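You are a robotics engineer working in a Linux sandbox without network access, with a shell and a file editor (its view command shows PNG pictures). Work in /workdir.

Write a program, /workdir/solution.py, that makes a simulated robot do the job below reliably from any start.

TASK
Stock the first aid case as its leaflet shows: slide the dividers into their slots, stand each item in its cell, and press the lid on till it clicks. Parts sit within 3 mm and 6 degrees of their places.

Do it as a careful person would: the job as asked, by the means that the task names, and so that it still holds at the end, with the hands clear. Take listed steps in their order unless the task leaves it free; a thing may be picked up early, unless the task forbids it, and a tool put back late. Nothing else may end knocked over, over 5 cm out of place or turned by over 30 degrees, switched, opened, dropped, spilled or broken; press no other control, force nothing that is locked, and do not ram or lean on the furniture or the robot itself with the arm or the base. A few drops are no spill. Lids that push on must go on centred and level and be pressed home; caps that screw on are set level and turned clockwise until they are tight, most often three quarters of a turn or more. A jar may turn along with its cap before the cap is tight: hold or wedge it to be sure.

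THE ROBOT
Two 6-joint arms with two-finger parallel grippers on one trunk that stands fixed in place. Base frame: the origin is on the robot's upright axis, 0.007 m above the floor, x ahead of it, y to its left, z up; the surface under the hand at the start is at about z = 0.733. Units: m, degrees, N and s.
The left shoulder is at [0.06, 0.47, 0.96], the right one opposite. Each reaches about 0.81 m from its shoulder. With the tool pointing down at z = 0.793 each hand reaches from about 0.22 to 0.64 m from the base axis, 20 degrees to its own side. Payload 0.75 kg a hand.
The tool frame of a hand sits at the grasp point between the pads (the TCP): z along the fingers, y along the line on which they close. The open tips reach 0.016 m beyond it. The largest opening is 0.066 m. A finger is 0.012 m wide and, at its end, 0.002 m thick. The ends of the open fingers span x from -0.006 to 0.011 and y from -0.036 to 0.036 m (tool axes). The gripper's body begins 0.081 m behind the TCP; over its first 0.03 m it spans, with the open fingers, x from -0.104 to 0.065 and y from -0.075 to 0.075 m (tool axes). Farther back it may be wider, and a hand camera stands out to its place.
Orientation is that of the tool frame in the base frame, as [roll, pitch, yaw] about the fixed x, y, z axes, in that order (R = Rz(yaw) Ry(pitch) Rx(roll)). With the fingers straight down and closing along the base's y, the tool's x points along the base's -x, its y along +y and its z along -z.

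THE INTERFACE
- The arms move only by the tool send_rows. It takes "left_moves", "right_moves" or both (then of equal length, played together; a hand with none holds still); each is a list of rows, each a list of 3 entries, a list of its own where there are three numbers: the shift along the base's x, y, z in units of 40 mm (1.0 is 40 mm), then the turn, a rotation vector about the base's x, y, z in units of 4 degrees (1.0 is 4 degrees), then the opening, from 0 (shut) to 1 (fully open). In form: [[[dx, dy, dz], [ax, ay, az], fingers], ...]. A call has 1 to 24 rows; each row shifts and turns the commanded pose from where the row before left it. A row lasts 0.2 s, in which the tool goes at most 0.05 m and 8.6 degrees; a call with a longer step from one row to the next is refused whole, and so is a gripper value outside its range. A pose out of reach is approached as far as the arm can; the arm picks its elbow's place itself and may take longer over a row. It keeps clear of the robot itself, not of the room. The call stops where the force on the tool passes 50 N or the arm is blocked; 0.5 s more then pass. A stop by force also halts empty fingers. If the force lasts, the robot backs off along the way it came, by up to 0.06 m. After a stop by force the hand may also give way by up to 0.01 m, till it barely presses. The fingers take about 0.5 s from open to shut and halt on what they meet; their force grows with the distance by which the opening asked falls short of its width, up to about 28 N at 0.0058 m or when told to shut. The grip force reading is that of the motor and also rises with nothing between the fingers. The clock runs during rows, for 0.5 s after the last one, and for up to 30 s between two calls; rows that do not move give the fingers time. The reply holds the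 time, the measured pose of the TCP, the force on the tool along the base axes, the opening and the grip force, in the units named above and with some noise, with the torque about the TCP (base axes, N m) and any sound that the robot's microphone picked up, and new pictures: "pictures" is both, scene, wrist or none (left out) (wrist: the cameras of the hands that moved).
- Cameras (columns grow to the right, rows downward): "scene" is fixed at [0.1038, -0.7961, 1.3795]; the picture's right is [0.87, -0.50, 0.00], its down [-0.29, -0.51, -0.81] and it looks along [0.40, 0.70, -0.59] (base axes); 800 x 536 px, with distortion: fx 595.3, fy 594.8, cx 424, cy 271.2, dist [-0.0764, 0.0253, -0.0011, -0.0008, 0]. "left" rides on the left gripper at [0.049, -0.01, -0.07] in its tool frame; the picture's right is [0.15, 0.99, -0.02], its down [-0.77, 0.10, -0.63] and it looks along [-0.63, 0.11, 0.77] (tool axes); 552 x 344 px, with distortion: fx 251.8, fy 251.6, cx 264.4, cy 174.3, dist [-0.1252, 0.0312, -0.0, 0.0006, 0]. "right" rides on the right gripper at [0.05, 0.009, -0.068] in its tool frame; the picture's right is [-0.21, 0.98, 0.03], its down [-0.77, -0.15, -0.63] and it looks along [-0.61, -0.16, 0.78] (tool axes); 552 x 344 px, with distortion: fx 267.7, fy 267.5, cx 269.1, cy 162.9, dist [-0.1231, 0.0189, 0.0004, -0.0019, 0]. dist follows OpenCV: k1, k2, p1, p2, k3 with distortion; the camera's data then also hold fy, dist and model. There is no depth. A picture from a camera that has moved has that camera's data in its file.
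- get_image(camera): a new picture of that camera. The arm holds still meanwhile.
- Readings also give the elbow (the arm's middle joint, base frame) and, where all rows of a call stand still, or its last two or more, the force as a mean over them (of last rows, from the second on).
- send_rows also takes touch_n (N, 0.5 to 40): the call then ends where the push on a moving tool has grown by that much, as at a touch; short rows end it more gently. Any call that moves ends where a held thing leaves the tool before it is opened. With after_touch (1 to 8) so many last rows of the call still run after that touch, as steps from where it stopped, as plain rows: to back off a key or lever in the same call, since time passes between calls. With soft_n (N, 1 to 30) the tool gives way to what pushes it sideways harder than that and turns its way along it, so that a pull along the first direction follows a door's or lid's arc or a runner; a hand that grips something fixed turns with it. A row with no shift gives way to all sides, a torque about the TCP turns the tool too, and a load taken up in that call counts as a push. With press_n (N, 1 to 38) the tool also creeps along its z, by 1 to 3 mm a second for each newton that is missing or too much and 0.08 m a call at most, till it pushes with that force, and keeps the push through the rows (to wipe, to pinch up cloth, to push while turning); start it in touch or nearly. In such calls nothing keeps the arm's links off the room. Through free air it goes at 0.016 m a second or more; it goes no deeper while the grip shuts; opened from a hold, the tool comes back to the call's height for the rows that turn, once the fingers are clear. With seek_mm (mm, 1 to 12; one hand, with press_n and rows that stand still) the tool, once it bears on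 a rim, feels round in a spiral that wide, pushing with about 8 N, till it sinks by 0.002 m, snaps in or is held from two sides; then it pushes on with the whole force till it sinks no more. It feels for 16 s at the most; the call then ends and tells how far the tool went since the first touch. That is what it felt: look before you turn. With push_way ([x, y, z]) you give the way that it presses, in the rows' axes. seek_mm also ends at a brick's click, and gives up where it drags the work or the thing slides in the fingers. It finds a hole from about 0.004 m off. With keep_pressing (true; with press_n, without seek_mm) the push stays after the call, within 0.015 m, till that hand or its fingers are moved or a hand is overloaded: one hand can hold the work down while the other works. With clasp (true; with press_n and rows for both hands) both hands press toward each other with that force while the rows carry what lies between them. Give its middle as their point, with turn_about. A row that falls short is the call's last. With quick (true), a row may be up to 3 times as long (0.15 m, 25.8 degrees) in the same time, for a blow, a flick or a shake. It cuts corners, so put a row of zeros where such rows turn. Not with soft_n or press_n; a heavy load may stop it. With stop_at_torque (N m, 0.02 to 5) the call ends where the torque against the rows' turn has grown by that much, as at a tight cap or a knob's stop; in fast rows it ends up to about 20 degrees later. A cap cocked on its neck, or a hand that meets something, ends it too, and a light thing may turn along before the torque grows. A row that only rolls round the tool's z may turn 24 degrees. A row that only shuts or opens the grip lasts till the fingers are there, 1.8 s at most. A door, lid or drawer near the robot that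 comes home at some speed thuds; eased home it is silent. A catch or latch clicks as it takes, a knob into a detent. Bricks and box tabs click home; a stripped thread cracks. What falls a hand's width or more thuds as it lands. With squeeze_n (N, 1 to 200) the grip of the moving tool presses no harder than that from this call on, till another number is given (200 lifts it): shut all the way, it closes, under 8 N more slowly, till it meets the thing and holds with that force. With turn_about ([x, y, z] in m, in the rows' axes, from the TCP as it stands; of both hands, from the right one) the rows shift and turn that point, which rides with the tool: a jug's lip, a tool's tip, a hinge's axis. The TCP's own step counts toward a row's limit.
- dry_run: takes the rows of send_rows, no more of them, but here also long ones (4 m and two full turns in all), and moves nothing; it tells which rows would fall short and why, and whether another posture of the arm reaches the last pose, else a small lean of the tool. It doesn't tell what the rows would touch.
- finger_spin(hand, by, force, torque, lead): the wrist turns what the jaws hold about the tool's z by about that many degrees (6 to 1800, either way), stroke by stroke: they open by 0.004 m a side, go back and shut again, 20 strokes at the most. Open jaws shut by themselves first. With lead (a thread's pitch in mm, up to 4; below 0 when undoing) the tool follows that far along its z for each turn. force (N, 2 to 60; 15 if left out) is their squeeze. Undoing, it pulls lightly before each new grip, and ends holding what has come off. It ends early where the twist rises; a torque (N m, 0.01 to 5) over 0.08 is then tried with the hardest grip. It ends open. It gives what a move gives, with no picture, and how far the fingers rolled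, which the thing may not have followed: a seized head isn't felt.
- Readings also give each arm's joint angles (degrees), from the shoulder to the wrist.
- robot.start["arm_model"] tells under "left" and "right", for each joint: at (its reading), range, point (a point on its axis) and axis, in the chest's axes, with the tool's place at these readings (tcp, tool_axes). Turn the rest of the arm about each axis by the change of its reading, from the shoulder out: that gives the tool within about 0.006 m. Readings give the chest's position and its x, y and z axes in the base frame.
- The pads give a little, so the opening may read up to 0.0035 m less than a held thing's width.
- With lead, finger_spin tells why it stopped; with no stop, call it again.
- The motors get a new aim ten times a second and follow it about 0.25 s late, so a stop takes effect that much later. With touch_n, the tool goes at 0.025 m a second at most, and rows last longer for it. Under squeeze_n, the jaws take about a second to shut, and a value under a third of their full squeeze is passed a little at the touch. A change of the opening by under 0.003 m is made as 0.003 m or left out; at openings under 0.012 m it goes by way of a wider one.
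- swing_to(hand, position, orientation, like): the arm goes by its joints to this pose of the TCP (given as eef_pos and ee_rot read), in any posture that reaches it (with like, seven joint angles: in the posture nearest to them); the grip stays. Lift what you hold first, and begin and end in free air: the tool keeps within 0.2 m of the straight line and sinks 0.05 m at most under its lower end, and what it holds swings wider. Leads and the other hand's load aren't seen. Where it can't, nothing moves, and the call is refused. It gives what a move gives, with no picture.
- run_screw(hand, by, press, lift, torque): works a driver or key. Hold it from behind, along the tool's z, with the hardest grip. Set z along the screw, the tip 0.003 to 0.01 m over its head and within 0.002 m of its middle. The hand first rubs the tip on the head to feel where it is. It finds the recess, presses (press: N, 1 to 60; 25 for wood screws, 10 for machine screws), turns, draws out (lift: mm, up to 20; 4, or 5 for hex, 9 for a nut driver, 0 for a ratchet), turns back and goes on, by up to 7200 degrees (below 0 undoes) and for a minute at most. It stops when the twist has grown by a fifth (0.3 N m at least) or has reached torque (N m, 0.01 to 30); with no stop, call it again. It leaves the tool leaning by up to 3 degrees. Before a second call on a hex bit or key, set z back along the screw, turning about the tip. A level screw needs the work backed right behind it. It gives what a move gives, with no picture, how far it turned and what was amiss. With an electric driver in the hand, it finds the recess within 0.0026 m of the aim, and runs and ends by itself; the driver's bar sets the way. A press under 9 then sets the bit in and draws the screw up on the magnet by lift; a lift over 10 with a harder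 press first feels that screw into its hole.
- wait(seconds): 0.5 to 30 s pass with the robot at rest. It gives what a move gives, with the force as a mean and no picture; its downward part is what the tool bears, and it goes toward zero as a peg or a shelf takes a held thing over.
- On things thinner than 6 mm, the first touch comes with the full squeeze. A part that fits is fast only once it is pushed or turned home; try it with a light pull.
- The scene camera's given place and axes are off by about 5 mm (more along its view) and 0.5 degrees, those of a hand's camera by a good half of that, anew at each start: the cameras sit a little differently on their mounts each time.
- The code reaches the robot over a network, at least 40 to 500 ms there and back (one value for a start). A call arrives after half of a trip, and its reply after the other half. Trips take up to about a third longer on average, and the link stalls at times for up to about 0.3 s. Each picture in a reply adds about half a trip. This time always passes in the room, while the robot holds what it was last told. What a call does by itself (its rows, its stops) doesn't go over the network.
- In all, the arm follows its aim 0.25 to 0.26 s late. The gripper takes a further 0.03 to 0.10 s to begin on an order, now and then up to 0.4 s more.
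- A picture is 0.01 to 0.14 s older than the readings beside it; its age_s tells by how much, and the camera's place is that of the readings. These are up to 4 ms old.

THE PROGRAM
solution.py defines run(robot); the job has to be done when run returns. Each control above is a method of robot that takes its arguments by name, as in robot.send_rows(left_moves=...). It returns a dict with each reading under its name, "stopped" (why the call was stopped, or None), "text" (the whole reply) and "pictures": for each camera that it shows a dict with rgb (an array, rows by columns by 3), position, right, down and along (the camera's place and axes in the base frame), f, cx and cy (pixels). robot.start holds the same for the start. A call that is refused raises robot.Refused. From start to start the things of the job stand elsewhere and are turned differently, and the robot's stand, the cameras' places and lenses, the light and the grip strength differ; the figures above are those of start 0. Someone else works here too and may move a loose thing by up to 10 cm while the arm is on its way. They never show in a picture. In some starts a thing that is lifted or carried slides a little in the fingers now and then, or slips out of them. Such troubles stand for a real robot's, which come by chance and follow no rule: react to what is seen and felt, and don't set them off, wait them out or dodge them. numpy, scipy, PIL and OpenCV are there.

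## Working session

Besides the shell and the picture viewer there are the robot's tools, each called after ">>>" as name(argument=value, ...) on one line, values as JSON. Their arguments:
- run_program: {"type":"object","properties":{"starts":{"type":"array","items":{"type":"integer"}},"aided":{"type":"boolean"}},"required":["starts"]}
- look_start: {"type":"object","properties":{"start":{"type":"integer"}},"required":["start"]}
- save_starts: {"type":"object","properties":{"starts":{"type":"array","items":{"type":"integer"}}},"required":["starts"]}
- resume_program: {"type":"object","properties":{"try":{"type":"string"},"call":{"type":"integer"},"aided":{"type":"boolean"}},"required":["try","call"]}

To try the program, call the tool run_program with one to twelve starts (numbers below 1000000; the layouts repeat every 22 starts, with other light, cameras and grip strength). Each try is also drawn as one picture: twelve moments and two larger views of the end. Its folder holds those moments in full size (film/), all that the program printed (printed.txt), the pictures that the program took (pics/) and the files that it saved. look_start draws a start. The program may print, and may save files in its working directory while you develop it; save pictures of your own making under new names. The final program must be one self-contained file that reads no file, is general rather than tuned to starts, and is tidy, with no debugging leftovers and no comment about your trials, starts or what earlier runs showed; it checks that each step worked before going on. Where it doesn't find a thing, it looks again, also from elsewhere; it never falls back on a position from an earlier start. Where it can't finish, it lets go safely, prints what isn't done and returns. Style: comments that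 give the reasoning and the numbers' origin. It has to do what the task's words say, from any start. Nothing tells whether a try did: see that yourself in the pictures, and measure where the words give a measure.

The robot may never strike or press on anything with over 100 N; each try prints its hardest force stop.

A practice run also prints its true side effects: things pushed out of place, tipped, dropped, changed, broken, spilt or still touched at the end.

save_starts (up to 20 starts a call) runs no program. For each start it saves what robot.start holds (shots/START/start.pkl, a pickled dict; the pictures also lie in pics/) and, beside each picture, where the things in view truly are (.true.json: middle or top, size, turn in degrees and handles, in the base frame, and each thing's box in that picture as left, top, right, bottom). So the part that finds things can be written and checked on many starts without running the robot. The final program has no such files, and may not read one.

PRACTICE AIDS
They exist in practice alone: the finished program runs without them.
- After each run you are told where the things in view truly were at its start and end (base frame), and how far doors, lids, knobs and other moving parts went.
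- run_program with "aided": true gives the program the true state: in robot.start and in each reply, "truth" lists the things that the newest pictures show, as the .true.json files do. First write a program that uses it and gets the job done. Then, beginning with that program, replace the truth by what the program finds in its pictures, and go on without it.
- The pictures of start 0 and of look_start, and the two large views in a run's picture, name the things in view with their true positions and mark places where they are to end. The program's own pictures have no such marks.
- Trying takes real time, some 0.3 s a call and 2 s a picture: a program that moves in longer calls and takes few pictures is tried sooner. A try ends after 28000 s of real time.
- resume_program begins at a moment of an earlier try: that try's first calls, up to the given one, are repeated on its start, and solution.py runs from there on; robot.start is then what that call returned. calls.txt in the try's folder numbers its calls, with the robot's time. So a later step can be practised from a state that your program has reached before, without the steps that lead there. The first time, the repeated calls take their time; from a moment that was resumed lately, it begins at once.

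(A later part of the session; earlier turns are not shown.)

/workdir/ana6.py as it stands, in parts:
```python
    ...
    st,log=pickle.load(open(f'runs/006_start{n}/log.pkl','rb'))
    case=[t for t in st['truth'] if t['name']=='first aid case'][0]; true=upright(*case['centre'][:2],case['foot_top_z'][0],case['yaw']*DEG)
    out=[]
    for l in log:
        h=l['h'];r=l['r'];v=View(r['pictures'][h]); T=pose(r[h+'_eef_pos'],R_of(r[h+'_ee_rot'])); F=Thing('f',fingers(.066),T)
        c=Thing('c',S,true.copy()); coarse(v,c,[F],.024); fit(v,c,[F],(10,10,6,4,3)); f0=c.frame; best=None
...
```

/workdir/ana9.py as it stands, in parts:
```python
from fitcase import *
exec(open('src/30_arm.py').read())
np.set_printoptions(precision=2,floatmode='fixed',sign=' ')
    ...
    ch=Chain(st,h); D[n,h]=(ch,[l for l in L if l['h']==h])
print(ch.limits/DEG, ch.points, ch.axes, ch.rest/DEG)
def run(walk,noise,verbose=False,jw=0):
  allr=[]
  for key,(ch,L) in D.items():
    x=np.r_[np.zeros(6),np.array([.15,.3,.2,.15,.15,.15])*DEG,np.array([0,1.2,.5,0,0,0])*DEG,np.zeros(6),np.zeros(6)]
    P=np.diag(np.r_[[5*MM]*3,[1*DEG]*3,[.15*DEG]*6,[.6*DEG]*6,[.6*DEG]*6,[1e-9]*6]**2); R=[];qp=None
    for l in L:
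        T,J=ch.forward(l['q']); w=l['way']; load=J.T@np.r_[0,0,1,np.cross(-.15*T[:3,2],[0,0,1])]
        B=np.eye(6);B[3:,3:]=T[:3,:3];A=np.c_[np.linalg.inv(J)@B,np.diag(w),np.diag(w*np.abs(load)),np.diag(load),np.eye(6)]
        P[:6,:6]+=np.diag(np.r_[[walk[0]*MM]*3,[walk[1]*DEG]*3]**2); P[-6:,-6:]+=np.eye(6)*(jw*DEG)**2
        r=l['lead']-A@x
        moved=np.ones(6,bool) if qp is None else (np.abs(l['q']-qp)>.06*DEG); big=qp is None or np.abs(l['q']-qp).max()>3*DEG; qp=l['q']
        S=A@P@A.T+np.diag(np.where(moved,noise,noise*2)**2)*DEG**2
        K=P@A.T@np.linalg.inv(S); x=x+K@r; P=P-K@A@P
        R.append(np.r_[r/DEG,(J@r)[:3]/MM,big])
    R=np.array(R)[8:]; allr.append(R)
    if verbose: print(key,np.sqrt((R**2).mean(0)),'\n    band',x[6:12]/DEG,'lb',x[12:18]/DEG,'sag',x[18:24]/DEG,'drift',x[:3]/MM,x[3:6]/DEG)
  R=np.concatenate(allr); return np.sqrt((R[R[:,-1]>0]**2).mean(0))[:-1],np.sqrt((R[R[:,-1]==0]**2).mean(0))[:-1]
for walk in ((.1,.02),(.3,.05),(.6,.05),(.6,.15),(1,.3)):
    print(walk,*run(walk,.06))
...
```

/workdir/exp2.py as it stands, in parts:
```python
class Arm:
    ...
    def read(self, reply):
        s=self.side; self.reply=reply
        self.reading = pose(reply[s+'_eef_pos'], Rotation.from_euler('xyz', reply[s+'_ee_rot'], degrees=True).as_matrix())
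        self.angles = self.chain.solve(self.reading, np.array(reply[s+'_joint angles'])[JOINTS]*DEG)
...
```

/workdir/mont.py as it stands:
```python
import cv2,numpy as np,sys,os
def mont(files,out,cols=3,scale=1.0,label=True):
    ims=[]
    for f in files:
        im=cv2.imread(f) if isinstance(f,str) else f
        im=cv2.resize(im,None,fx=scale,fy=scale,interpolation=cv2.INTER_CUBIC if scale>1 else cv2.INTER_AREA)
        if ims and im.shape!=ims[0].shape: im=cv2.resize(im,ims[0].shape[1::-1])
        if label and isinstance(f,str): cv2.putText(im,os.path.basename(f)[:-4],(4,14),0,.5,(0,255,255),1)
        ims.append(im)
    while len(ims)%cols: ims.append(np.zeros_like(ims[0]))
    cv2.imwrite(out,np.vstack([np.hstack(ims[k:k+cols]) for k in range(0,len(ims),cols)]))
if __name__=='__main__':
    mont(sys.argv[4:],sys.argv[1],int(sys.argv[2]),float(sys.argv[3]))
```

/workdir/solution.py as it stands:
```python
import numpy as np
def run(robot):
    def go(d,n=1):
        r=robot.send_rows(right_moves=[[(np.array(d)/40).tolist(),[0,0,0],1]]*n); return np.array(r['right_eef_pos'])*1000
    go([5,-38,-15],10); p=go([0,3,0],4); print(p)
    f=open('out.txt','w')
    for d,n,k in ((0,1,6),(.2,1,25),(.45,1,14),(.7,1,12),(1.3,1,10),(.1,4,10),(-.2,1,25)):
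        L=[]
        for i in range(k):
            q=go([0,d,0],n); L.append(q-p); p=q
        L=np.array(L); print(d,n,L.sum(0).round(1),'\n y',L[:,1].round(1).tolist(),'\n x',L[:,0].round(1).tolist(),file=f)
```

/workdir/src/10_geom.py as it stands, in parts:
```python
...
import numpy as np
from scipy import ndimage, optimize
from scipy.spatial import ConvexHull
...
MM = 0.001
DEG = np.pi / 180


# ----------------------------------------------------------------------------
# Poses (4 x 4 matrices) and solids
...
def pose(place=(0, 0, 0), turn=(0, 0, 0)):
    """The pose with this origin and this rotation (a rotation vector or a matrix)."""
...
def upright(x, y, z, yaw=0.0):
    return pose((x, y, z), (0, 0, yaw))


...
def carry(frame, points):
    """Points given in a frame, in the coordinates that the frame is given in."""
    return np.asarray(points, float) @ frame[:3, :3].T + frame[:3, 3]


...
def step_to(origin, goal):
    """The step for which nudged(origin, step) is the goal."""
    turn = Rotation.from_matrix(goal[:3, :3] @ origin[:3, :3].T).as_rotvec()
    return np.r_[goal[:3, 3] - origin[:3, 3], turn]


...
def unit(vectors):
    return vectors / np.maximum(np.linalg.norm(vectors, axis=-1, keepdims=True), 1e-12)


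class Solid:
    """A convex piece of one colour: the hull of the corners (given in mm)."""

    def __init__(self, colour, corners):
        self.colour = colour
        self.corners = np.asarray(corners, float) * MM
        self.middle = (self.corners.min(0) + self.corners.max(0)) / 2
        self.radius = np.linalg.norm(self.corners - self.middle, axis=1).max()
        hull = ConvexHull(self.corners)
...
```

```bash
cd /workdir && export OMP_NUM_THREADS=1 OPENBLAS_NUM_THREADS=1 && python3 - <<'E'
s=open('ana9.py').read()
s=s.replace("*DEG**2\n","*DEG**2+np.linalg.inv(J)@np.diag(np.r_[[wn[0]*MM]*3,[wn[1]*DEG]*3]**2)@np.linalg.inv(J).T\n").replace("jw=0)","jw=0,wn=(.5,.2))").replace("np.where(moved,noise,noise*2)","np.where(moved,noise,np.array([.15,.8,.4,.2,.2,.2]))")
s=s.replace("(np.abs(l['q']-qp)>.06*DEG)","((l['q']-qp)*w>.06*DEG)|(np.abs(l['q']-qp)>3*DEG)")
s=s[:s.index('for walk in')]+'''
for walk in ((.03,.005),(.1,.02),(.3,.05)):
  for noise in (.05,.12):
    print(walk,noise,*run(walk,noise))
run((.1,.02),.08,True)
m=st['arm_model']['right']; p=np.array(m['point']); print(p, np.linalg.norm(p[3]-p[1]),np.linalg.norm(p[5]-p[3]),np.linalg.norm(p[5]-m['tcp']),m['at'],np.degrees(np.arccos(unit(p[3]-p[1])[2])))
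'''
open('ana9.py','w').write(s.replace("print(ch.limits/DEG, ch.points, ch.axes, ch.rest/DEG)",""))
E
python3 ana9.py; cat runs/009_start0/calls.txt | head -5; python3 - <<'E'
import pickle
st,log=pickle.load(open('/workdir/runs/005_start0/log.pkl','rb'))
print(log[45][1]['text'])
import numpy as np
P=[]
for i in range(40):
    s=pickle.load(open(f'/workdir/shots/{i}/start.pkl','rb')); P.append(s['left_eef_pos']+s['right_eef_pos']+s['chest position']+[s['left_finger_gap'],s['right_finger_gap']]+list(s['arm_model']['left']['point'][1]))
print(np.min(P,0),np.max(P,0))
E
```

```text
(0.03, 0.005) 0.05 [ 0.14  0.27  0.35  0.25  0.33  0.30  0.79  0.79  1.58] [ 0.13  0.34  0.32  0.24  0.27  0.28  0.87  0.98  3.06]
(0.03, 0.005) 0.12 [ 0.13  0.27  0.32  0.26  0.32  0.30  0.77  0.77  1.73] [ 0.13  0.34  0.29  0.24  0.26  0.28  0.85  0.95  3.01]
(0.1, 0.02) 0.05 [ 0.14  0.28  0.34  0.26  0.32  0.30  0.78  0.78  1.63] [ 0.13  0.34  0.32  0.23  0.27  0.28  0.86  0.99  3.06]
(0.1, 0.02) 0.12 [ 0.14  0.27  0.31  0.26  0.32  0.30  0.76  0.74  1.76] [ 0.12  0.33  0.29  0.23  0.26  0.28  0.84  0.95  3.01]
(0.3, 0.05) 0.05 [ 0.15  0.31  0.36  0.29  0.34  0.32  0.79  0.83  1.83] [ 0.12  0.35  0.34  0.24  0.27  0.29  0.88  1.02  3.06]
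(0.3, 0.05) 0.12 [ 0.14  0.29  0.32  0.28  0.33  0.31  0.76  0.74  1.88] [ 0.12  0.34  0.30  0.24  0.26  0.28  0.83  0.97  2.99]
(0, 'left') [ 0.10  0.32  0.39  0.15  0.29  0.19  0.73  1.11  2.88  0.64] 
    band [ 0.14  0.49  0.20  0.10  0.03  0.16] lb [ 0.00  0.24  0.45  0.06  0.02  0.00] sag [ 0.00  1.49  2.02  0.09 -0.02  0.00] drift [-1.02  0.88 -2.47] [-0.40  0.70  0.02]
(0, 'right') [ 0.11  0.42  0.36  0.22  0.35  0.26  0.75  0.83  3.14  0.64] 
    band [ 0.07  0.32  0.17  0.12  0.02  0.21] lb [ 0.00  0.65  0.10  0.13  0.08 -0.00] sag [ 0.00  1.84  1.36  0.01  0.24 -0.00] drift [-1.40 -0.40 -3.89] [ 0.29  0.77  0.11]
(10, 'left') [ 0.13  0.23  0.32  0.18  0.27  0.26  0.83  0.85  2.20  0.64] 
    band [ 0.13  0.30  0.23  0.11  0.13  0.15] lb [ 0.00  0.96  0.60  0.02  0.06 -0.00] sag [ 0.00  2.17  1.31  0.19  0.15 -0.00] drift [-0.89  0.55 -5.16] [-0.37  0.66 -0.03]
(10, 'right') [ 0.14  0.28  0.24  0.18  0.25  0.24  0.84  0.70  2.09  0.64] 
    band [ 0.11  0.21  0.22  0.14  0.09  0.17] lb [ 0.00  1.06  0.51  0.05  0.03  0.00] sag [ 0.00  2.04  1.50  0.07  0.08  0.00] drift [-0.26 -0.19 -4.23] [ 0.40  0.81  0.05]
(16, 'left') [ 0.16  0.30  0.20  0.33  0.23  0.38  0.90  0.67  2.11  0.64] 
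    band [ 0.12  0.47  0.26  0.12  0.15  0.13] lb [ 0.00  0.01  0.69  0.02  0.10 -0.00] sag [ 0.00  1.31  1.88 -0.07  0.15 -0.00] drift [-1.27  0.46 -4.94] [-0.42  0.84 -0.00]
(16, 'right') [ 0.13  0.30  0.33  0.33  0.31  0.34  0.81  1.03  2.74  0.64] 
    band [ 0.11  0.42  0.23  0.11  0.16  0.12] lb [ 0.00  0.51  0.27 -0.03 -0.02 -0.00] sag [ 0.00  1.66  1.79  0.04  0.08 -0.00] drift [-1.87 -0.36 -3.84] [ 0.50  0.54  0.06]
[[ 0.06 -0.47 -0.05]
 [ 0.06 -0.47  0.00]
 [ 0.06 -0.47  0.00]
 [ 0.14 -0.32  0.25]
 [ 0.23 -0.15  0.21]
 [ 0.28 -0.06  0.19]
 [ 0.28 -0.06  0.09]] 0.3058266502448732 0.3000637765542518 0.19972894131797722 [61.55, 22.86, 0.0, 78.66, 0.01, 79.46, 61.18] 34.080920480475505
1 2.6 s send_rows
2 4.0 s send_rows
3 4.7 s send_rows
4 5.5 s send_rows
5 6.3 s send_rows
t: 80.6
left_eef_pos: [0.3009, 0.3505, 0.9816]
left_ee_rot: [179.7, -0.9, -179.9]
left_force: [0.0, -0.2, -0.3]
left_mean force: [-0.22, -0.16, -0.77]
left_torque: [0.0, -0.08, 0.02]
left_finger_gap: 0.0658
left_gripper_force: 0.1
left_joint angles: [26.3, -14.2, 0.0, 120.5, 0.1, 74.6, 26.3]
left_elbow: [0.046, 0.4768, 1.2652]
right_eef_pos: [0.4808, -0.1758, 0.808]
right_ee_rot: [-178.3, 19.0, -175.9]
right_force: [5.0, 5.1, -5.9]
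right_mean force: [6.96, 6.15, -5.97]
right_torque: [0.1, -0.19, 0.09]
right_finger_gap: 0.0328
right_gripper_force: 0.0
right_joint angles: [39.7, 34.6, 0.0, 91.3, -19.0, 41.0, 48.9]
right_elbow: [0.229, -0.3301, 1.173]
right joints allow a turn about the tool's z of: [120.0, -220.0]
chest position: [0.0001, 0.0001, 0.9601]
chest axes: [[1.0, 0.0, 0.0], [0.0, 1.0, 0.0], [0.0, 0.0, 1.0]]
stops so far: 1, the hardest at 50 N
[ 2.589e-01  6.610e-02  9.762e-01  2.616e-01 -2.398e-01  9.537e-01
 -3.000e-04 -2.000e-04  9.598e-01  6.590e-02  6.590e-02  6.000e-02
  4.700e-01  0.000e+00] [4.5020e-01 6.4290e-01 1.0881e+00 3.7540e-01 1.2600e-02 1.0879e+00
 3.0000e-04 3.0000e-04 9.6020e-01 6.6100e-02 6.6100e-02 6.0000e-02
 4.7000e-01 0.0000e+00]
```

```bash
cd /workdir && cp src/30_arm.py old_chain.py && sed -i "s#src/30_arm.py#old_chain.py#" ana*.py && cat > src/30_arm.py <<'E'


# ----------------------------------------------------------------------------
# The arms
# ----------------------------------------------------------------------------

DOWN = np.diag([-1.0, 1.0, -1.0])       # fingers down, the hand's camera toward the robot
# The ranges in the robot's arm model less 3 to 10 degrees, for the joints' unknown zeros and for
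# the lead against friction; the elbow is never straight, nor is the wrist.
JOINT_LIMITS = np.array([[-120, 120], [-60, 78], [28, 160], [-150, 150], [10, 120], [-166, 166]]) * DEG


def hand_pose(place, heading, lean=0.0, sideways=0.0):
    """The tool pointing down, its tip swung by `lean` toward `heading`; it closes across that."""
    turn = pose(turn=(0, 0, heading)) @ pose(turn=(sideways, 0, 0)) @ pose(turn=(0, -lean, 0))
    return pose(place, turn[:3, :3] @ DOWN)


class Chain:
    """An arm's six joints, with all angles zero when it points straight up."""

    def __init__(self, start, side):
        model = start['arm_model'][side]
        shoulder, elbow, wrist = np.array(model['point'])[[1, 3, 5]]
        self.lengths = np.linalg.norm(np.diff([shoulder, elbow, wrist, model['tcp']], axis=0), axis=1)
        self.shoulder = shoulder + start['chest position']

    def forward(self, angles):
        """The tool's pose at these joint angles, and its Jacobian."""
        upper, fore, hand = self.lengths
        tool, points, axes = pose(self.shoulder), [], []
        for angle, axis, length in zip(angles, (2, 1, 1, 2, 1, 2), (0, upper, fore, 0, hand, 0)):
            points.append(tool[:3, 3])
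            axes.append(tool[:3, axis])
            tool = tool @ pose(turn=np.eye(3)[axis] * angle) @ pose((0, 0, length))
        return tool, np.c_[np.cross(axes, tool[:3, 3] - points), axes].T

    def wrist(self, tools):
        """The wrist's centre, from the shoulder."""
        return tools[..., :3, 3] - self.lengths[2] * tools[..., :3, 2] - self.shoulder

    def angles(self, tools):
        """The joint angles, elbow up, for one pose of the tool or many."""
        upper, fore, _ = self.lengths
        x, y, z = np.moveaxis(self.wrist(tools), -1, 0)
        bend = np.arccos(np.clip((x * x + y * y + z * z - upper ** 2 - fore ** 2) / (2 * upper * fore), -1, 1))
        swing = np.arctan2(y, x)
        lift = np.arctan2(np.hypot(x, y), z) - np.arctan2(fore * np.sin(bend), upper + fore * np.cos(bend))
        forearm = Rotation.from_euler('ZY', np.stack([swing, lift + bend], -1).reshape(-1, 2))
        rest = forearm.inv().as_matrix().reshape(tools[..., :3, :3].shape) @ tools[..., :3, :3]
        return np.stack([swing, lift, bend, np.arctan2(rest[..., 1, 2], rest[..., 0, 2]),
                         np.arccos(np.clip(rest[..., 2, 2], -1, 1)),
                         np.arctan2(rest[..., 2, 1], -rest[..., 2, 0])], -1)

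    def slack(self, tools):
        """The angle that the most strained joint has to spare; below zero out of reach."""
        angles = self.angles(tools)
        return np.minimum(angles - JOINT_LIMITS[:, 0], JOINT_LIMITS[:, 1] - angles).min(-1)

    def within_reach(self, tool):
        """The pose drawn level toward the shoulder as far as the arm's length asks."""
        wrist = self.wrist(tool)
        reach = np.sqrt((self.lengths[:2].sum() * np.cos(JOINT_LIMITS[2, 0] / 2)) ** 2 - wrist[2] ** 2)
        return pose(wrist * [1, 1, 0] * min(0, reach / np.hypot(*wrist[:2]) - 1)) @ tool

    def line(self, origin, goal, pace):
        """Poses that take the tool along a straight line, eased at both ends.

        It turns as the joints would take it, so that none of them runs into its stop.
        """
        first, last = self.angles(origin), self.angles(goal)
        way = goal[:3, 3] - origin[:3, 3]
        steps = int(np.ceil(max(1, np.linalg.norm(way) / pace, np.abs(last - first).max() / (8 * DEG),
                                np.linalg.norm(step_to(origin, goal)[3:]) / (200 * DEG * pace))))
        shares = np.cumsum([0.5] + [1] * (steps - 1) + [0.5]) / steps
        return [self.within_reach(pose(origin[:3, 3] + share * way,
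                                       self.forward(first + share * (last - first))[0][:3, :3]))
                for share in shares[:-1]] + [goal]


class Drive:
    """Sends an arm along poses, leading each joint by what friction and weight hold it back.

    That lag is learned from every free move, as the sum of: the offset between the robot's
    commanded pose and the one kept here (6), a dead band in each joint (6), a dead band that
    grows with the joint's load (6), and a sag that does so (6).
    """

    def __init__(self, robot, side):
        self.robot, self.side, self.chain = robot, side, Chain(robot.start, side)
        self.read(robot.start)
        self.command, self.opening, self.way = self.reading, OPEN, np.zeros(6)
        self.lag = Estimate(
            np.r_[0, 0, -4 * MM, DEG * np.array([0, .7, 0, .12, .35, .22, .12, .1, .15,
                                                 0, .6, .4, 0, 0, 0, 0, 1.8, 1.6, 0, 0, 0])],
            np.r_[[3 * MM] * 3, DEG * np.repeat([.5, .08, .3, .4], [3, 6, 6, 6])])

    def read(self, reply):
        turn = Rotation.from_euler('xyz', reply[f'{self.side}_ee_rot'], degrees=True)
        self.reply, self.gap = reply, reply[f'{self.side}_finger_gap']
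        self.reading = pose(reply[f'{self.side}_eef_pos'], turn.as_matrix())
        self.angles = self.chain.angles(self.reading)

    def lag_terms(self, angles):
        tool, jacobian = self.chain.forward(angles)
        lever = jacobian.T @ np.r_[UP, np.cross(-0.15 * tool[:3, 2], UP)]    # of the hand's weight
        offset = np.linalg.solve(jacobian, linalg.block_diag(np.eye(3), tool[:3, :3]))
        return np.c_[offset, np.diag(self.way), np.diag(self.way * np.abs(lever)), np.diag(lever)]

    def play(self, path, free=True, rest=1, **options):
        """Runs through these joint angles and rests for some rows. False if the robot stopped it."""
        before = angles = self.angles
        rows = []
        for wanted in path:
            self.way = np.clip(self.way + (wanted - angles) / (0.03 * DEG), -1, 1)
            angles = wanted
            command = self.chain.forward(wanted + self.lag_terms(wanted) @ self.lag.mean)[0]
            step, self.command = step_to(self.command, command), command
            parts = 1 + int(max(np.linalg.norm(step[:3]) / 0.048, np.linalg.norm(step[3:]) / (8.3 * DEG)))
            rows += [step / parts] * parts
        rows = [[(row[:3] / 0.04).tolist(), (row[3:] / (4 * DEG)).tolist(), self.opening / OPEN]
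                for row in rows + [np.zeros(6)] * rest]
        pictures = options.pop('pictures', 'none')
        for first in range(0, len(rows), 24):
            self.read(self.robot.send_rows(**{f'{self.side}_moves': rows[first:first + 24]}, **options,
                                           pictures=pictures if first + 24 >= len(rows) else 'none'))
            if self.reply['stopped']:
                self.rebase()
                return False
        if free:
            self.learn(moved=((self.angles - before) * self.way > 0.06 * DEG)
                       | (np.abs(self.angles - before) > 3 * DEG))
        return True

    def learn(self, moved):
        """Each call ends some 0.6 mm and 0.2 degrees off; a joint that stuck tells little."""
        terms = self.lag_terms(self.angles)
        noise = terms[:, :6] @ np.diag(spread(0.6 * MM, 0.2 * DEG) ** 2) @ terms[:, :6].T
        noise += np.diag(np.where(moved, 0.1, [.15, .8, .4, .2, .2, .2]) * DEG) ** 2
        self.lag.loosen(slice(0, 6), spread(0.1 * MM, 0.02 * DEG))
        self.lag.update(terms, self.chain.angles(self.command) - self.angles - terms @ self.lag.mean, noise)

    def rebase(self):
        """After a stop the robot's commanded pose is the measured one."""
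        self.command = self.reading
        self.lag.loosen(slice(0, 6), spread(5 * MM, 1 * DEG))
E
python3 - <<'E'
s=open('/workdir/src/10_geom.py').read()
s=s.replace("from scipy import ndimage, optimize","from scipy import linalg, ndimage, optimize").replace("DEG = np.pi / 180\n","DEG = np.pi / 180\nUP = np.array([0.0, 0.0, 1.0])\nOPEN = 66 * MM\n")
s=s.replace('''class Solid:''','''def spread(shift, turn):
    return np.repeat([shift, turn], 3)


class Estimate:
    """Unknown numbers and how well they are known (a Kalman filter)."""

    def __init__(self, mean, deviations):
        self.mean, self.covariance = np.array(mean, float), np.diag(np.square(deviations))

    def loosen(self, part, deviations):
        self.covariance[part, part] += np.diag(np.square(deviations))

    def surprise(self, terms, miss, noise):
        """By how many standard deviations a measurement misses what was expected."""
        return np.sqrt(miss @ np.linalg.solve(terms @ self.covariance @ terms.T + noise, miss))

    def update(self, terms, miss, noise):
        gain = np.linalg.solve(terms @ self.covariance @ terms.T + noise, terms @ self.covariance).T
        self.mean += gain @ miss
        kept = np.eye(len(self.mean)) - gain @ terms
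        self.covariance = kept @ self.covariance @ kept.T + gain @ noise @ gain.T


class Solid:''')
open('/workdir/src/10_geom.py','w').write(s)
E
cat > exp_survey.py <<'E'

def run(robot):
    import pickle
    np.set_printoptions(precision=2,suppress=True,linewidth=200)
    T=robot.start['truth']; truth=list(T)
    rng=np.random.default_rng(1); log=[]
    A={h:Drive(robot,h) for h in ('left','right')}
    def go(a,G,tag=None):
        path=[a.chain.angles(p) for p in a.chain.line(a.reading,G,.04)]
        ok=a.play(path,pictures='wrist' if tag else 'none')
        e=step_to(G,a.reading)
        if not ok: print(a.reply['stopped'])
        if tag:
            r=dict(a.reply); t=r.pop('truth',[]); log.append(dict(h=a.side,r=r,goal=G,q=a.angles,tag=tag,truth=t,err=e))
            for x in t:
                if not any(o['name']==x['name'] and np.linalg.norm(np.subtract(o['centre'],x['centre']))<.004 for o in truth): truth.append(x)
    def aim(c,dist,az,slant,roll):
        sight=unit(np.array([-.55,0,.83]))
        Rm=pose(turn=np.array([np.sin(az),-np.cos(az),0])*slant)@hand_pose((0,0,0),az+roll,-np.arctan2(.55,.83))
        return pose(c-carry(Rm,np.array([.05,0,-.07])+sight*dist))@Rm
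    def pick(a,c,dist,slant,roll,zmin,xmax):
        rad=np.arctan2(*(c-a.chain.shoulder)[1::-1])
        for k in range(3000):
            G=aim(c,rng.uniform(*dist)+k*5e-5,rad*rng.uniform(.3,1)+rng.uniform(-50,50)*DEG,(rng.uniform(*slant)+k*.004)*DEG,rng.uniform(-roll,roll)*DEG)
            if a.chain.slack(G)>0 and G[2,3]>zmin and carry(G,[-.1,0,-.09])[0]<xmax and G[0,3]<xmax: return G
    S={'left':1,'right':-1}
    home={h:hand_pose((.30,.40*s,1.05),0,-22*DEG) for h,s in S.items()}
    for h in A: go(A[h],home[h],'over')
    for h,a in A.items():
        s=S[h]
        go(a,hand_pose((.42,.33*s,1.05),0,-20*DEG),'over')
        go(a,hand_pose((.29,.2*s,1.05),0,-20*DEG),'over')
        go(a,a.chain.within_reach(hand_pose((.37,.12*s,1.03),-s*20*DEG,-12*DEG)),'over')
        case=[t for t in truth if t['name']=='first aid case'][-1]; c=np.array(case['centre']); z0=case['foot_top_z'][0]
        for k in range(5):
            G=pick(a,c,(.22,.3),(15,50),50,z0+.16,c[0]+.08)
            if G is not None: go(a,G,'case')
        far=case['yaw']*DEG+np.pi/2
        G=pick(a,c+[.19*np.cos(far),.19*np.sin(far),.06],(.25,.32),(50,65),10,z0+.17,c[0]+.06)
        if G is not None: go(a,G,'leaflet')
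        L=[t for t in truth if (t['name']=='case divider')==(h=='right') and t['name']!='first aid case' and t['centre'][0]<.68 and abs(t['centre'][2]-z0-.03)<.02]
        for i in rng.permutation(len(L))[:4 if h=='left' else 3]:
            G=pick(a,np.array(L[i]['centre']),(.17,.22),(10,40),40,z0+.15,c[0]+.1)
            if G is not None: go(a,G,'thing')
        go(a,home[h])
    pickle.dump((robot.start,log,truth),open('log.pkl','wb'))
    E=np.array([l['err'] for l in log]); print(np.sqrt((E**2).mean(0))/spread(MM,DEG))
E
cat src/10_geom.py src/30_arm.py exp_survey.py > solution.py && python3 - <<'E'
exec(open('/workdir/solution.py').read())
import pickle
s=pickle.load(open('/workdir/shots/3/start.pkl','rb'))
class R: start=s
for h in ('left','right'):
    d=Drive(R,h); print(d.angles/DEG,s[h+'_joint angles'],step_to(d.chain.forward(d.angles)[0],d.reading), d.chain.slack(np.array([d.reading]*3))/DEG)
E
```

```text
[-52.99228582  32.86352525  53.56852646   0.14651271  94.58707662
 -52.77794038] [53.0, 21.6, 0.0, 64.8, -0.1, 94.6, 52.8] [ 0.00000000e+00  2.77555756e-17  0.00000000e+00  1.73466747e-17
 -5.11695816e-17 -8.48451200e-17] [25.41292338 25.41292338 25.41292338]
[ 4.24995065e+01  2.56175703e+01  6.97031178e+01 -4.01220723e-02
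  8.55268901e+01  4.22997899e+01] [42.5, 14.3, 0.0, 81.0, 0.0, 85.6, 42.2] [ 5.55111512e-17 -2.77555756e-17  0.00000000e+00  1.55958293e-17
  7.37249285e-17 -1.27365544e-16] [34.47310988 34.47310988 34.47310988]
```

>>> run_program(starts=[1,2,3], aided=true)

```text
start 1: the program ran to its end; ended at 76 s after 29 calls; force stops 0; side effects: none; picture: runs/010_start1/film.png
truly, at the start (base frame, m): first aid case middle [0.57, 0.122, 0.762], turned -92.0 degrees; case divider middle [0.451, -0.14, 0.77], turned 96.0 degrees; case divider middle [0.449, -0.166, 0.77], turned 86.0 degrees; case divider middle [0.461, -0.231, 0.77], turned 91.0 degrees; case divider middle [0.454, -0.275, 0.77], turned 107.0 degrees; case divider middle [0.497, -0.115, 0.77], turned 76.0 degrees; case divider middle [0.525, -0.19, 0.77], turned 96.0 degrees; case divider middle [0.517, -0.25, 0.77], turned 99.0 degrees; case divider middle [0.509, -0.313, 0.77], turned 77.0 degrees; eye wash bottle middle [0.414, 0.307, 0.782], turned 93.0 degrees; burn gel jar middle [0.464, 0.512, 0.776], turned 8.0 degrees; bandage strip box middle [0.59, 0.335, 0.781], turned 110.0 degrees; gauze pad box middle [0.579, 0.403, 0.777], turned -169.0 degrees; elastic bandage middle [0.48, 0.444, 0.775]; exam glove box middle [0.551, 0.527, 0.779], turned 168.0 degrees; iodine bottle middle [0.483, 0.375, 0.783], turned 132.0 degrees
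truly, at the end (base frame, m): first aid case middle [0.57, 0.122, 0.762], turned -92.0 degrees; case divider middle [0.451, -0.14, 0.77], turned 96.0 degrees; case divider middle [0.449, -0.166, 0.77], turned 86.0 degrees; case divider middle [0.461, -0.231, 0.77], turned 91.0 degrees; case divider middle [0.454, -0.275, 0.77], turned 107.0 degrees; case divider middle [0.497, -0.115, 0.77], turned 76.0 degrees; case divider middle [0.525, -0.19, 0.77], turned 96.0 degrees; case divider middle [0.517, -0.25, 0.77], turned 99.0 degrees; case divider middle [0.509, -0.313, 0.77], turned 77.0 degrees; burn gel jar middle [0.464, 0.512, 0.776], turned 8.0 degrees; bandage strip box middle [0.59, 0.335, 0.781], turned 110.0 degrees; gauze pad box middle [0.579, 0.403, 0.777], turned -169.0 degrees; elastic bandage middle [0.48, 0.444, 0.775]; exam glove box middle [0.551, 0.527, 0.779], turned 168.0 degrees; cotton ball jar middle [0.396, 0.405, 0.776], turned 57.0 degrees; cold spray can middle [0.403, 0.501, 0.784], turned 111.0 degrees
[1.31 1.   2.83 0.35 0.31 0.2 ]

start 2: the program ran to its end; ended at 70 s after 29 calls; force stops 0; side effects: none; picture: runs/010_start2/film.png
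truly, at the start (base frame, m): first aid case middle [0.566, 0.146, 0.768], turned -77.0 degrees; case divider middle [0.454, -0.133, 0.776], turned 89.0 degrees; case divider middle [0.454, -0.171, 0.776], turned 95.0 degrees; case divider middle [0.488, -0.215, 0.776], turned 114.0 degrees; case divider middle [0.516, -0.286, 0.776], turned 108.0 degrees; case divider middle [0.518, -0.094, 0.776], turned -72.0 degrees; case divider middle [0.531, -0.153, 0.776], turned 90.0 degrees; case divider middle [0.553, -0.203, 0.776], turned 112.0 degrees; case divider middle [0.574, -0.303, 0.776], turned 122.0 degrees; eye wash bottle middle [0.41, 0.567, 0.787], turned 116.0 degrees; burn gel jar middle [0.33, 0.521, 0.781], turned 116.0 degrees; bandage strip box middle [0.518, 0.387, 0.786], turned -88.0 degrees; gauze pad box middle [0.475, 0.563, 0.782], turned -104.0 degrees; elastic bandage middle [0.41, 0.472, 0.78]; exam glove box middle [0.509, 0.474, 0.784], turned -51.0 degrees; iodine bottle middle [0.347, 0.458, 0.788], turned 177.0 degrees
truly, at the end (base frame, m): first aid case middle [0.566, 0.146, 0.768], turned -77.0 degrees; case divider middle [0.454, -0.133, 0.776], turned 89.0 degrees; case divider middle [0.454, -0.171, 0.776], turned 95.0 degrees; case divider middle [0.488, -0.215, 0.776], turned 114.0 degrees; case divider middle [0.518, -0.094, 0.776], turned -72.0 degrees; case divider middle [0.531, -0.153, 0.776], turned 90.0 degrees; case divider middle [0.553, -0.203, 0.776], turned 112.0 degrees; case divider middle [0.574, -0.303, 0.776], turned 122.0 degrees; eye wash bottle middle [0.41, 0.567, 0.787], turned 116.0 degrees; burn gel jar middle [0.33, 0.521, 0.781], turned 116.0 degrees; bandage strip box middle [0.518, 0.387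, 0.786], turned -88.0 degrees; gauze pad box middle [0.475, 0.563, 0.782], turned -104.0 degrees; elastic bandage middle [0.41, 0.472, 0.78]; exam glove box middle [0.509, 0.474, 0.784], turned -51.0 degrees; iodine bottle middle [0.347, 0.458, 0.788], turned 177.0 degrees; cotton ball jar middle [0.372, 0.368, 0.781], turned 139.0 degrees
[0.9  0.83 2.15 0.31 0.27 0.19]

start 3: the program ran to its end; ended at 83 s after 29 calls; force stops 0; side effects: none; picture: runs/010_start3/film.png
truly, at the start (base frame, m): first aid case middle [0.529, -0.022, 0.752], turned -96.0 degrees; case divider middle [0.317, -0.186, 0.76], turned -114.0 degrees; case divider middle [0.324, -0.26, 0.76], turned 84.0 degrees; case divider middle [0.288, -0.316, 0.76], turned 72.0 degrees; case divider middle [0.288, -0.412, 0.76], turned 90.0 degrees; case divider middle [0.385, -0.241, 0.76], turned 64.0 degrees; case divider middle [0.362, -0.296, 0.76], turned 86.0 degrees; case divider middle [0.356, -0.323, 0.76], turned 82.0 degrees; case divider middle [0.349, -0.429, 0.76], turned 84.0 degrees; eye wash bottle middle [0.484, 0.331, 0.772], turned 137.0 degrees; burn gel jar middle [0.498, 0.217, 0.766], turned 123.0 degrees; bandage strip box middle [0.452, 0.187, 0.771], turned -98.0 degrees; gauze pad box middle [0.585, 0.349, 0.767], turned -8.0 degrees; elastic bandage middle [0.419, 0.377, 0.765]; exam glove box middle [0.58, 0.273, 0.769], turned -51.0 degrees; iodine bottle middle [0.52, 0.397, 0.773], turned 93.0 degrees
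truly, at the end (base frame, m): first aid case middle [0.529, -0.022, 0.752], turned -96.0 degrees; case divider middle [0.317, -0.186, 0.76], turned -114.0 degrees; case divider middle [0.324, -0.26, 0.76], turned 84.0 degrees; case divider middle [0.288, -0.316, 0.76], turned 72.0 degrees; case divider middle [0.288, -0.412, 0.76], turned 90.0 degrees; case divider middle [0.385, -0.241, 0.76], turned 64.0 degrees; case divider middle [0.362, -0.296, 0.76], turned 86.0 degrees; case divider middle [0.356, -0.323, 0.76], turned 82.0 degrees; case divider middle [0.349, -0.429, 0.76], turned 84.0 degrees; eye wash bottle middle [0.484, 0.331, 0.772], turned 137.0 degrees; burn gel jar middle [0.498, 0.217, 0.766], turned 123.0 degrees; bandage strip box middle [0.452, 0.187, 0.771], turned -98.0 degrees; gauze pad box middle [0.585, 0.349, 0.767], turned -8.0 degrees; elastic bandage middle [0.419, 0.377, 0.765]; exam glove box middle [0.58, 0.273, 0.769], turned -51.0 degrees; iodine bottle middle [0.52, 0.397, 0.773], turned 93.0 degrees
[0.76 0.71 1.59 0.29 0.22 0.2 ]
```

```bash
cd /workdir && python3 mont.py v/a.png 5 0.62 runs/010_start2/pics/*[0-9]_{left,right}.png; ls runs/010_start2/pics | wc -l; du -sh runs/010_start2; df -h . | tail -1
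```

```text
60
31M	runs/010_start2
/dev/vda        252G  2.0G   80G   3% /
```

View /workdir/v/a.png

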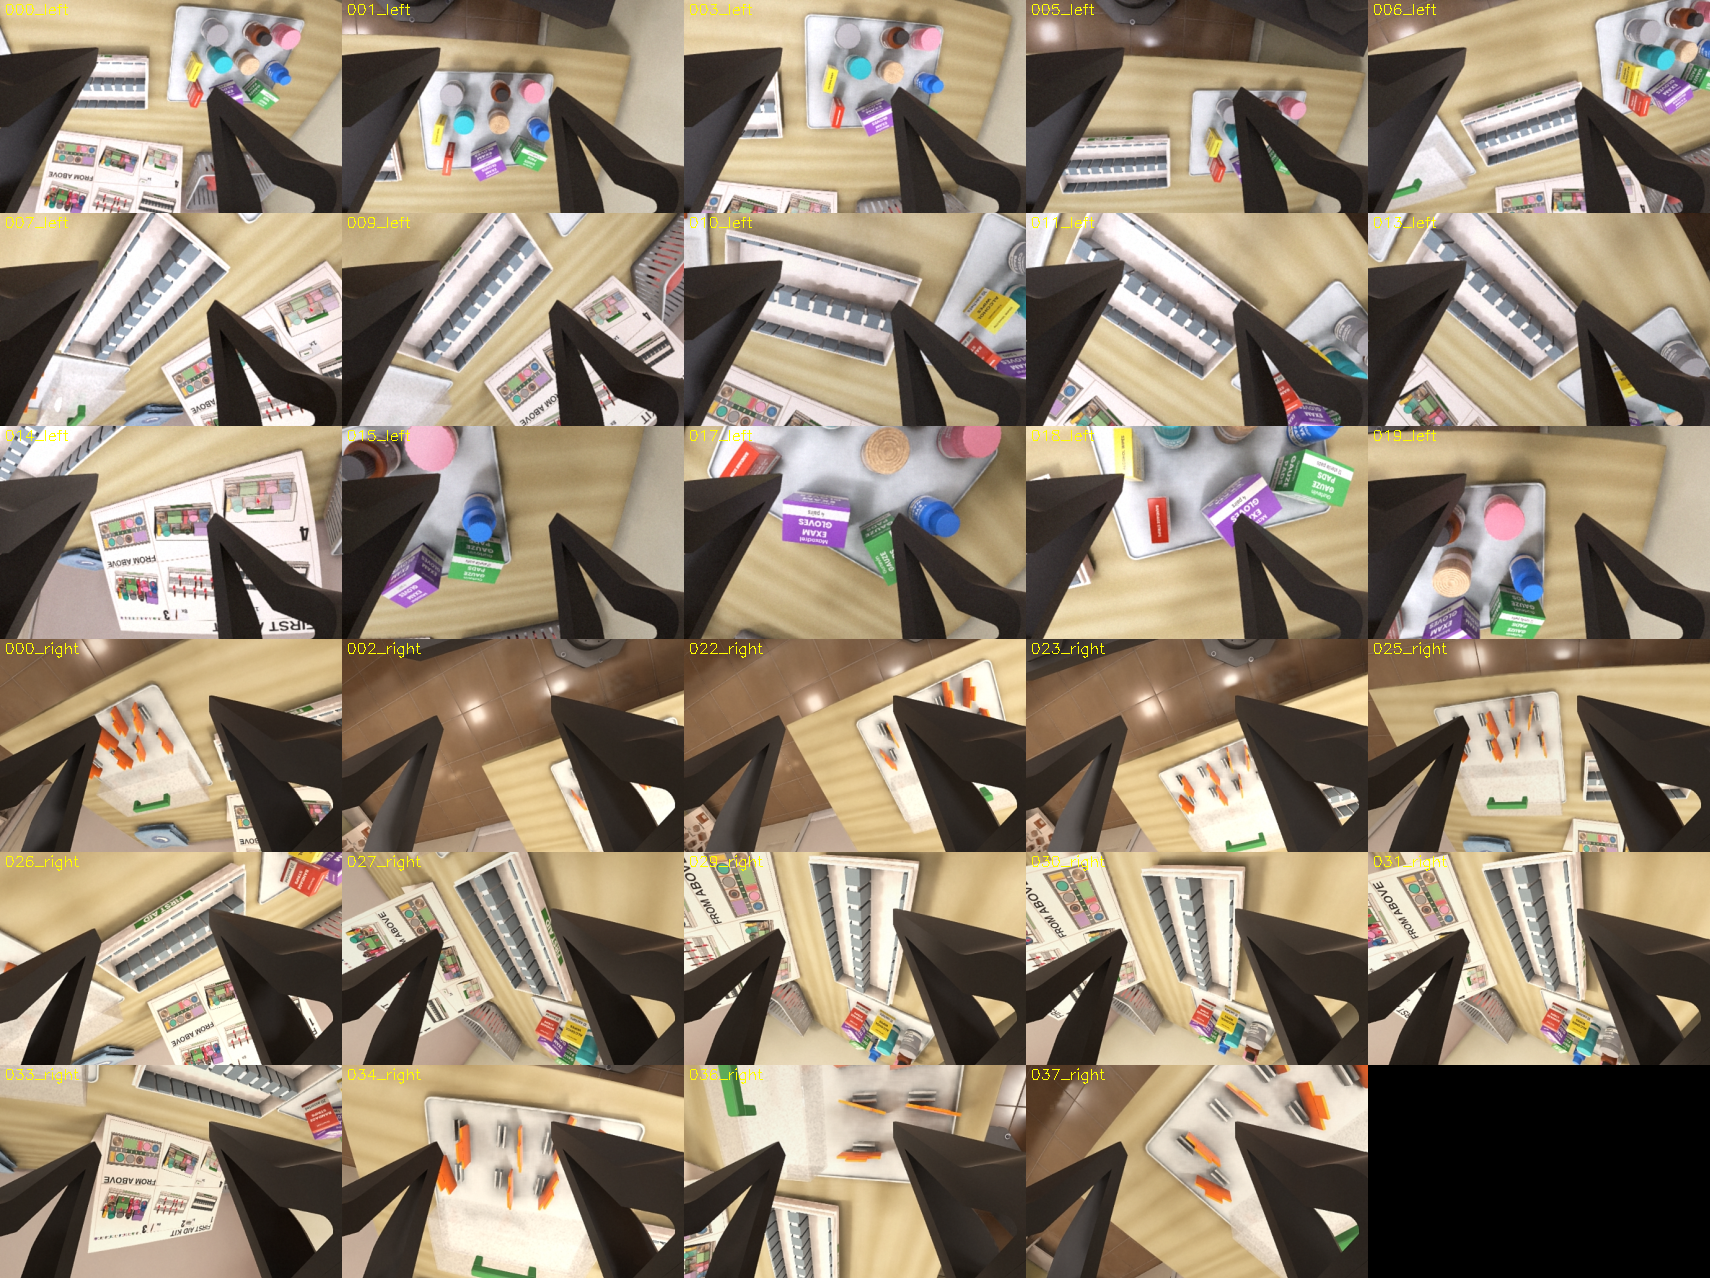

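```bash
cd /workdir && python3 - <<'E'
s=open('exp_survey.py').read()
a=s.index("    for h in A: go(A[h],home[h],'over')"); b=s.index("        case=[t for t")
s=s[:a]+'''    for h in A: go(A[h],home[h])
    for h,a in A.items():
        s=S[h]
        go(a,a.chain.within_reach(hand_pose((.37,.14*s,1.03),-s*15*DEG,-8*DEG)),'over')
'''+s[b:]
s=s.replace("        L=[t for t in truth","""        CF=upright(*c,case['yaw']*DEG)
        for off in ([(-.28,-.06),(-.4,-.06),(-.33,-.02)] if h=='left' else [(.28,-.12),(.4,-.12),(.33,-.02)]):
            G=pick(a,carry(CF,[*off,0]),(.34,.38),(5,22),15,z0+.2,c[0]+.06)
            if G is not None: go(a,G,'tray')
        if h=='right':
          for k in range(2):
            G=pick(a,carry(CF,[.33,.03,.06]),(.18,.22),(20,45),60,z0+.17,c[0]+.1)
            if G is not None: go(a,G,'lid')
        L=[t for t in truth""")
open('exp_survey.py','w').write(s)
E
cat src/10_geom.py src/30_arm.py exp_survey.py > solution.py
```

```text
(no output)
```

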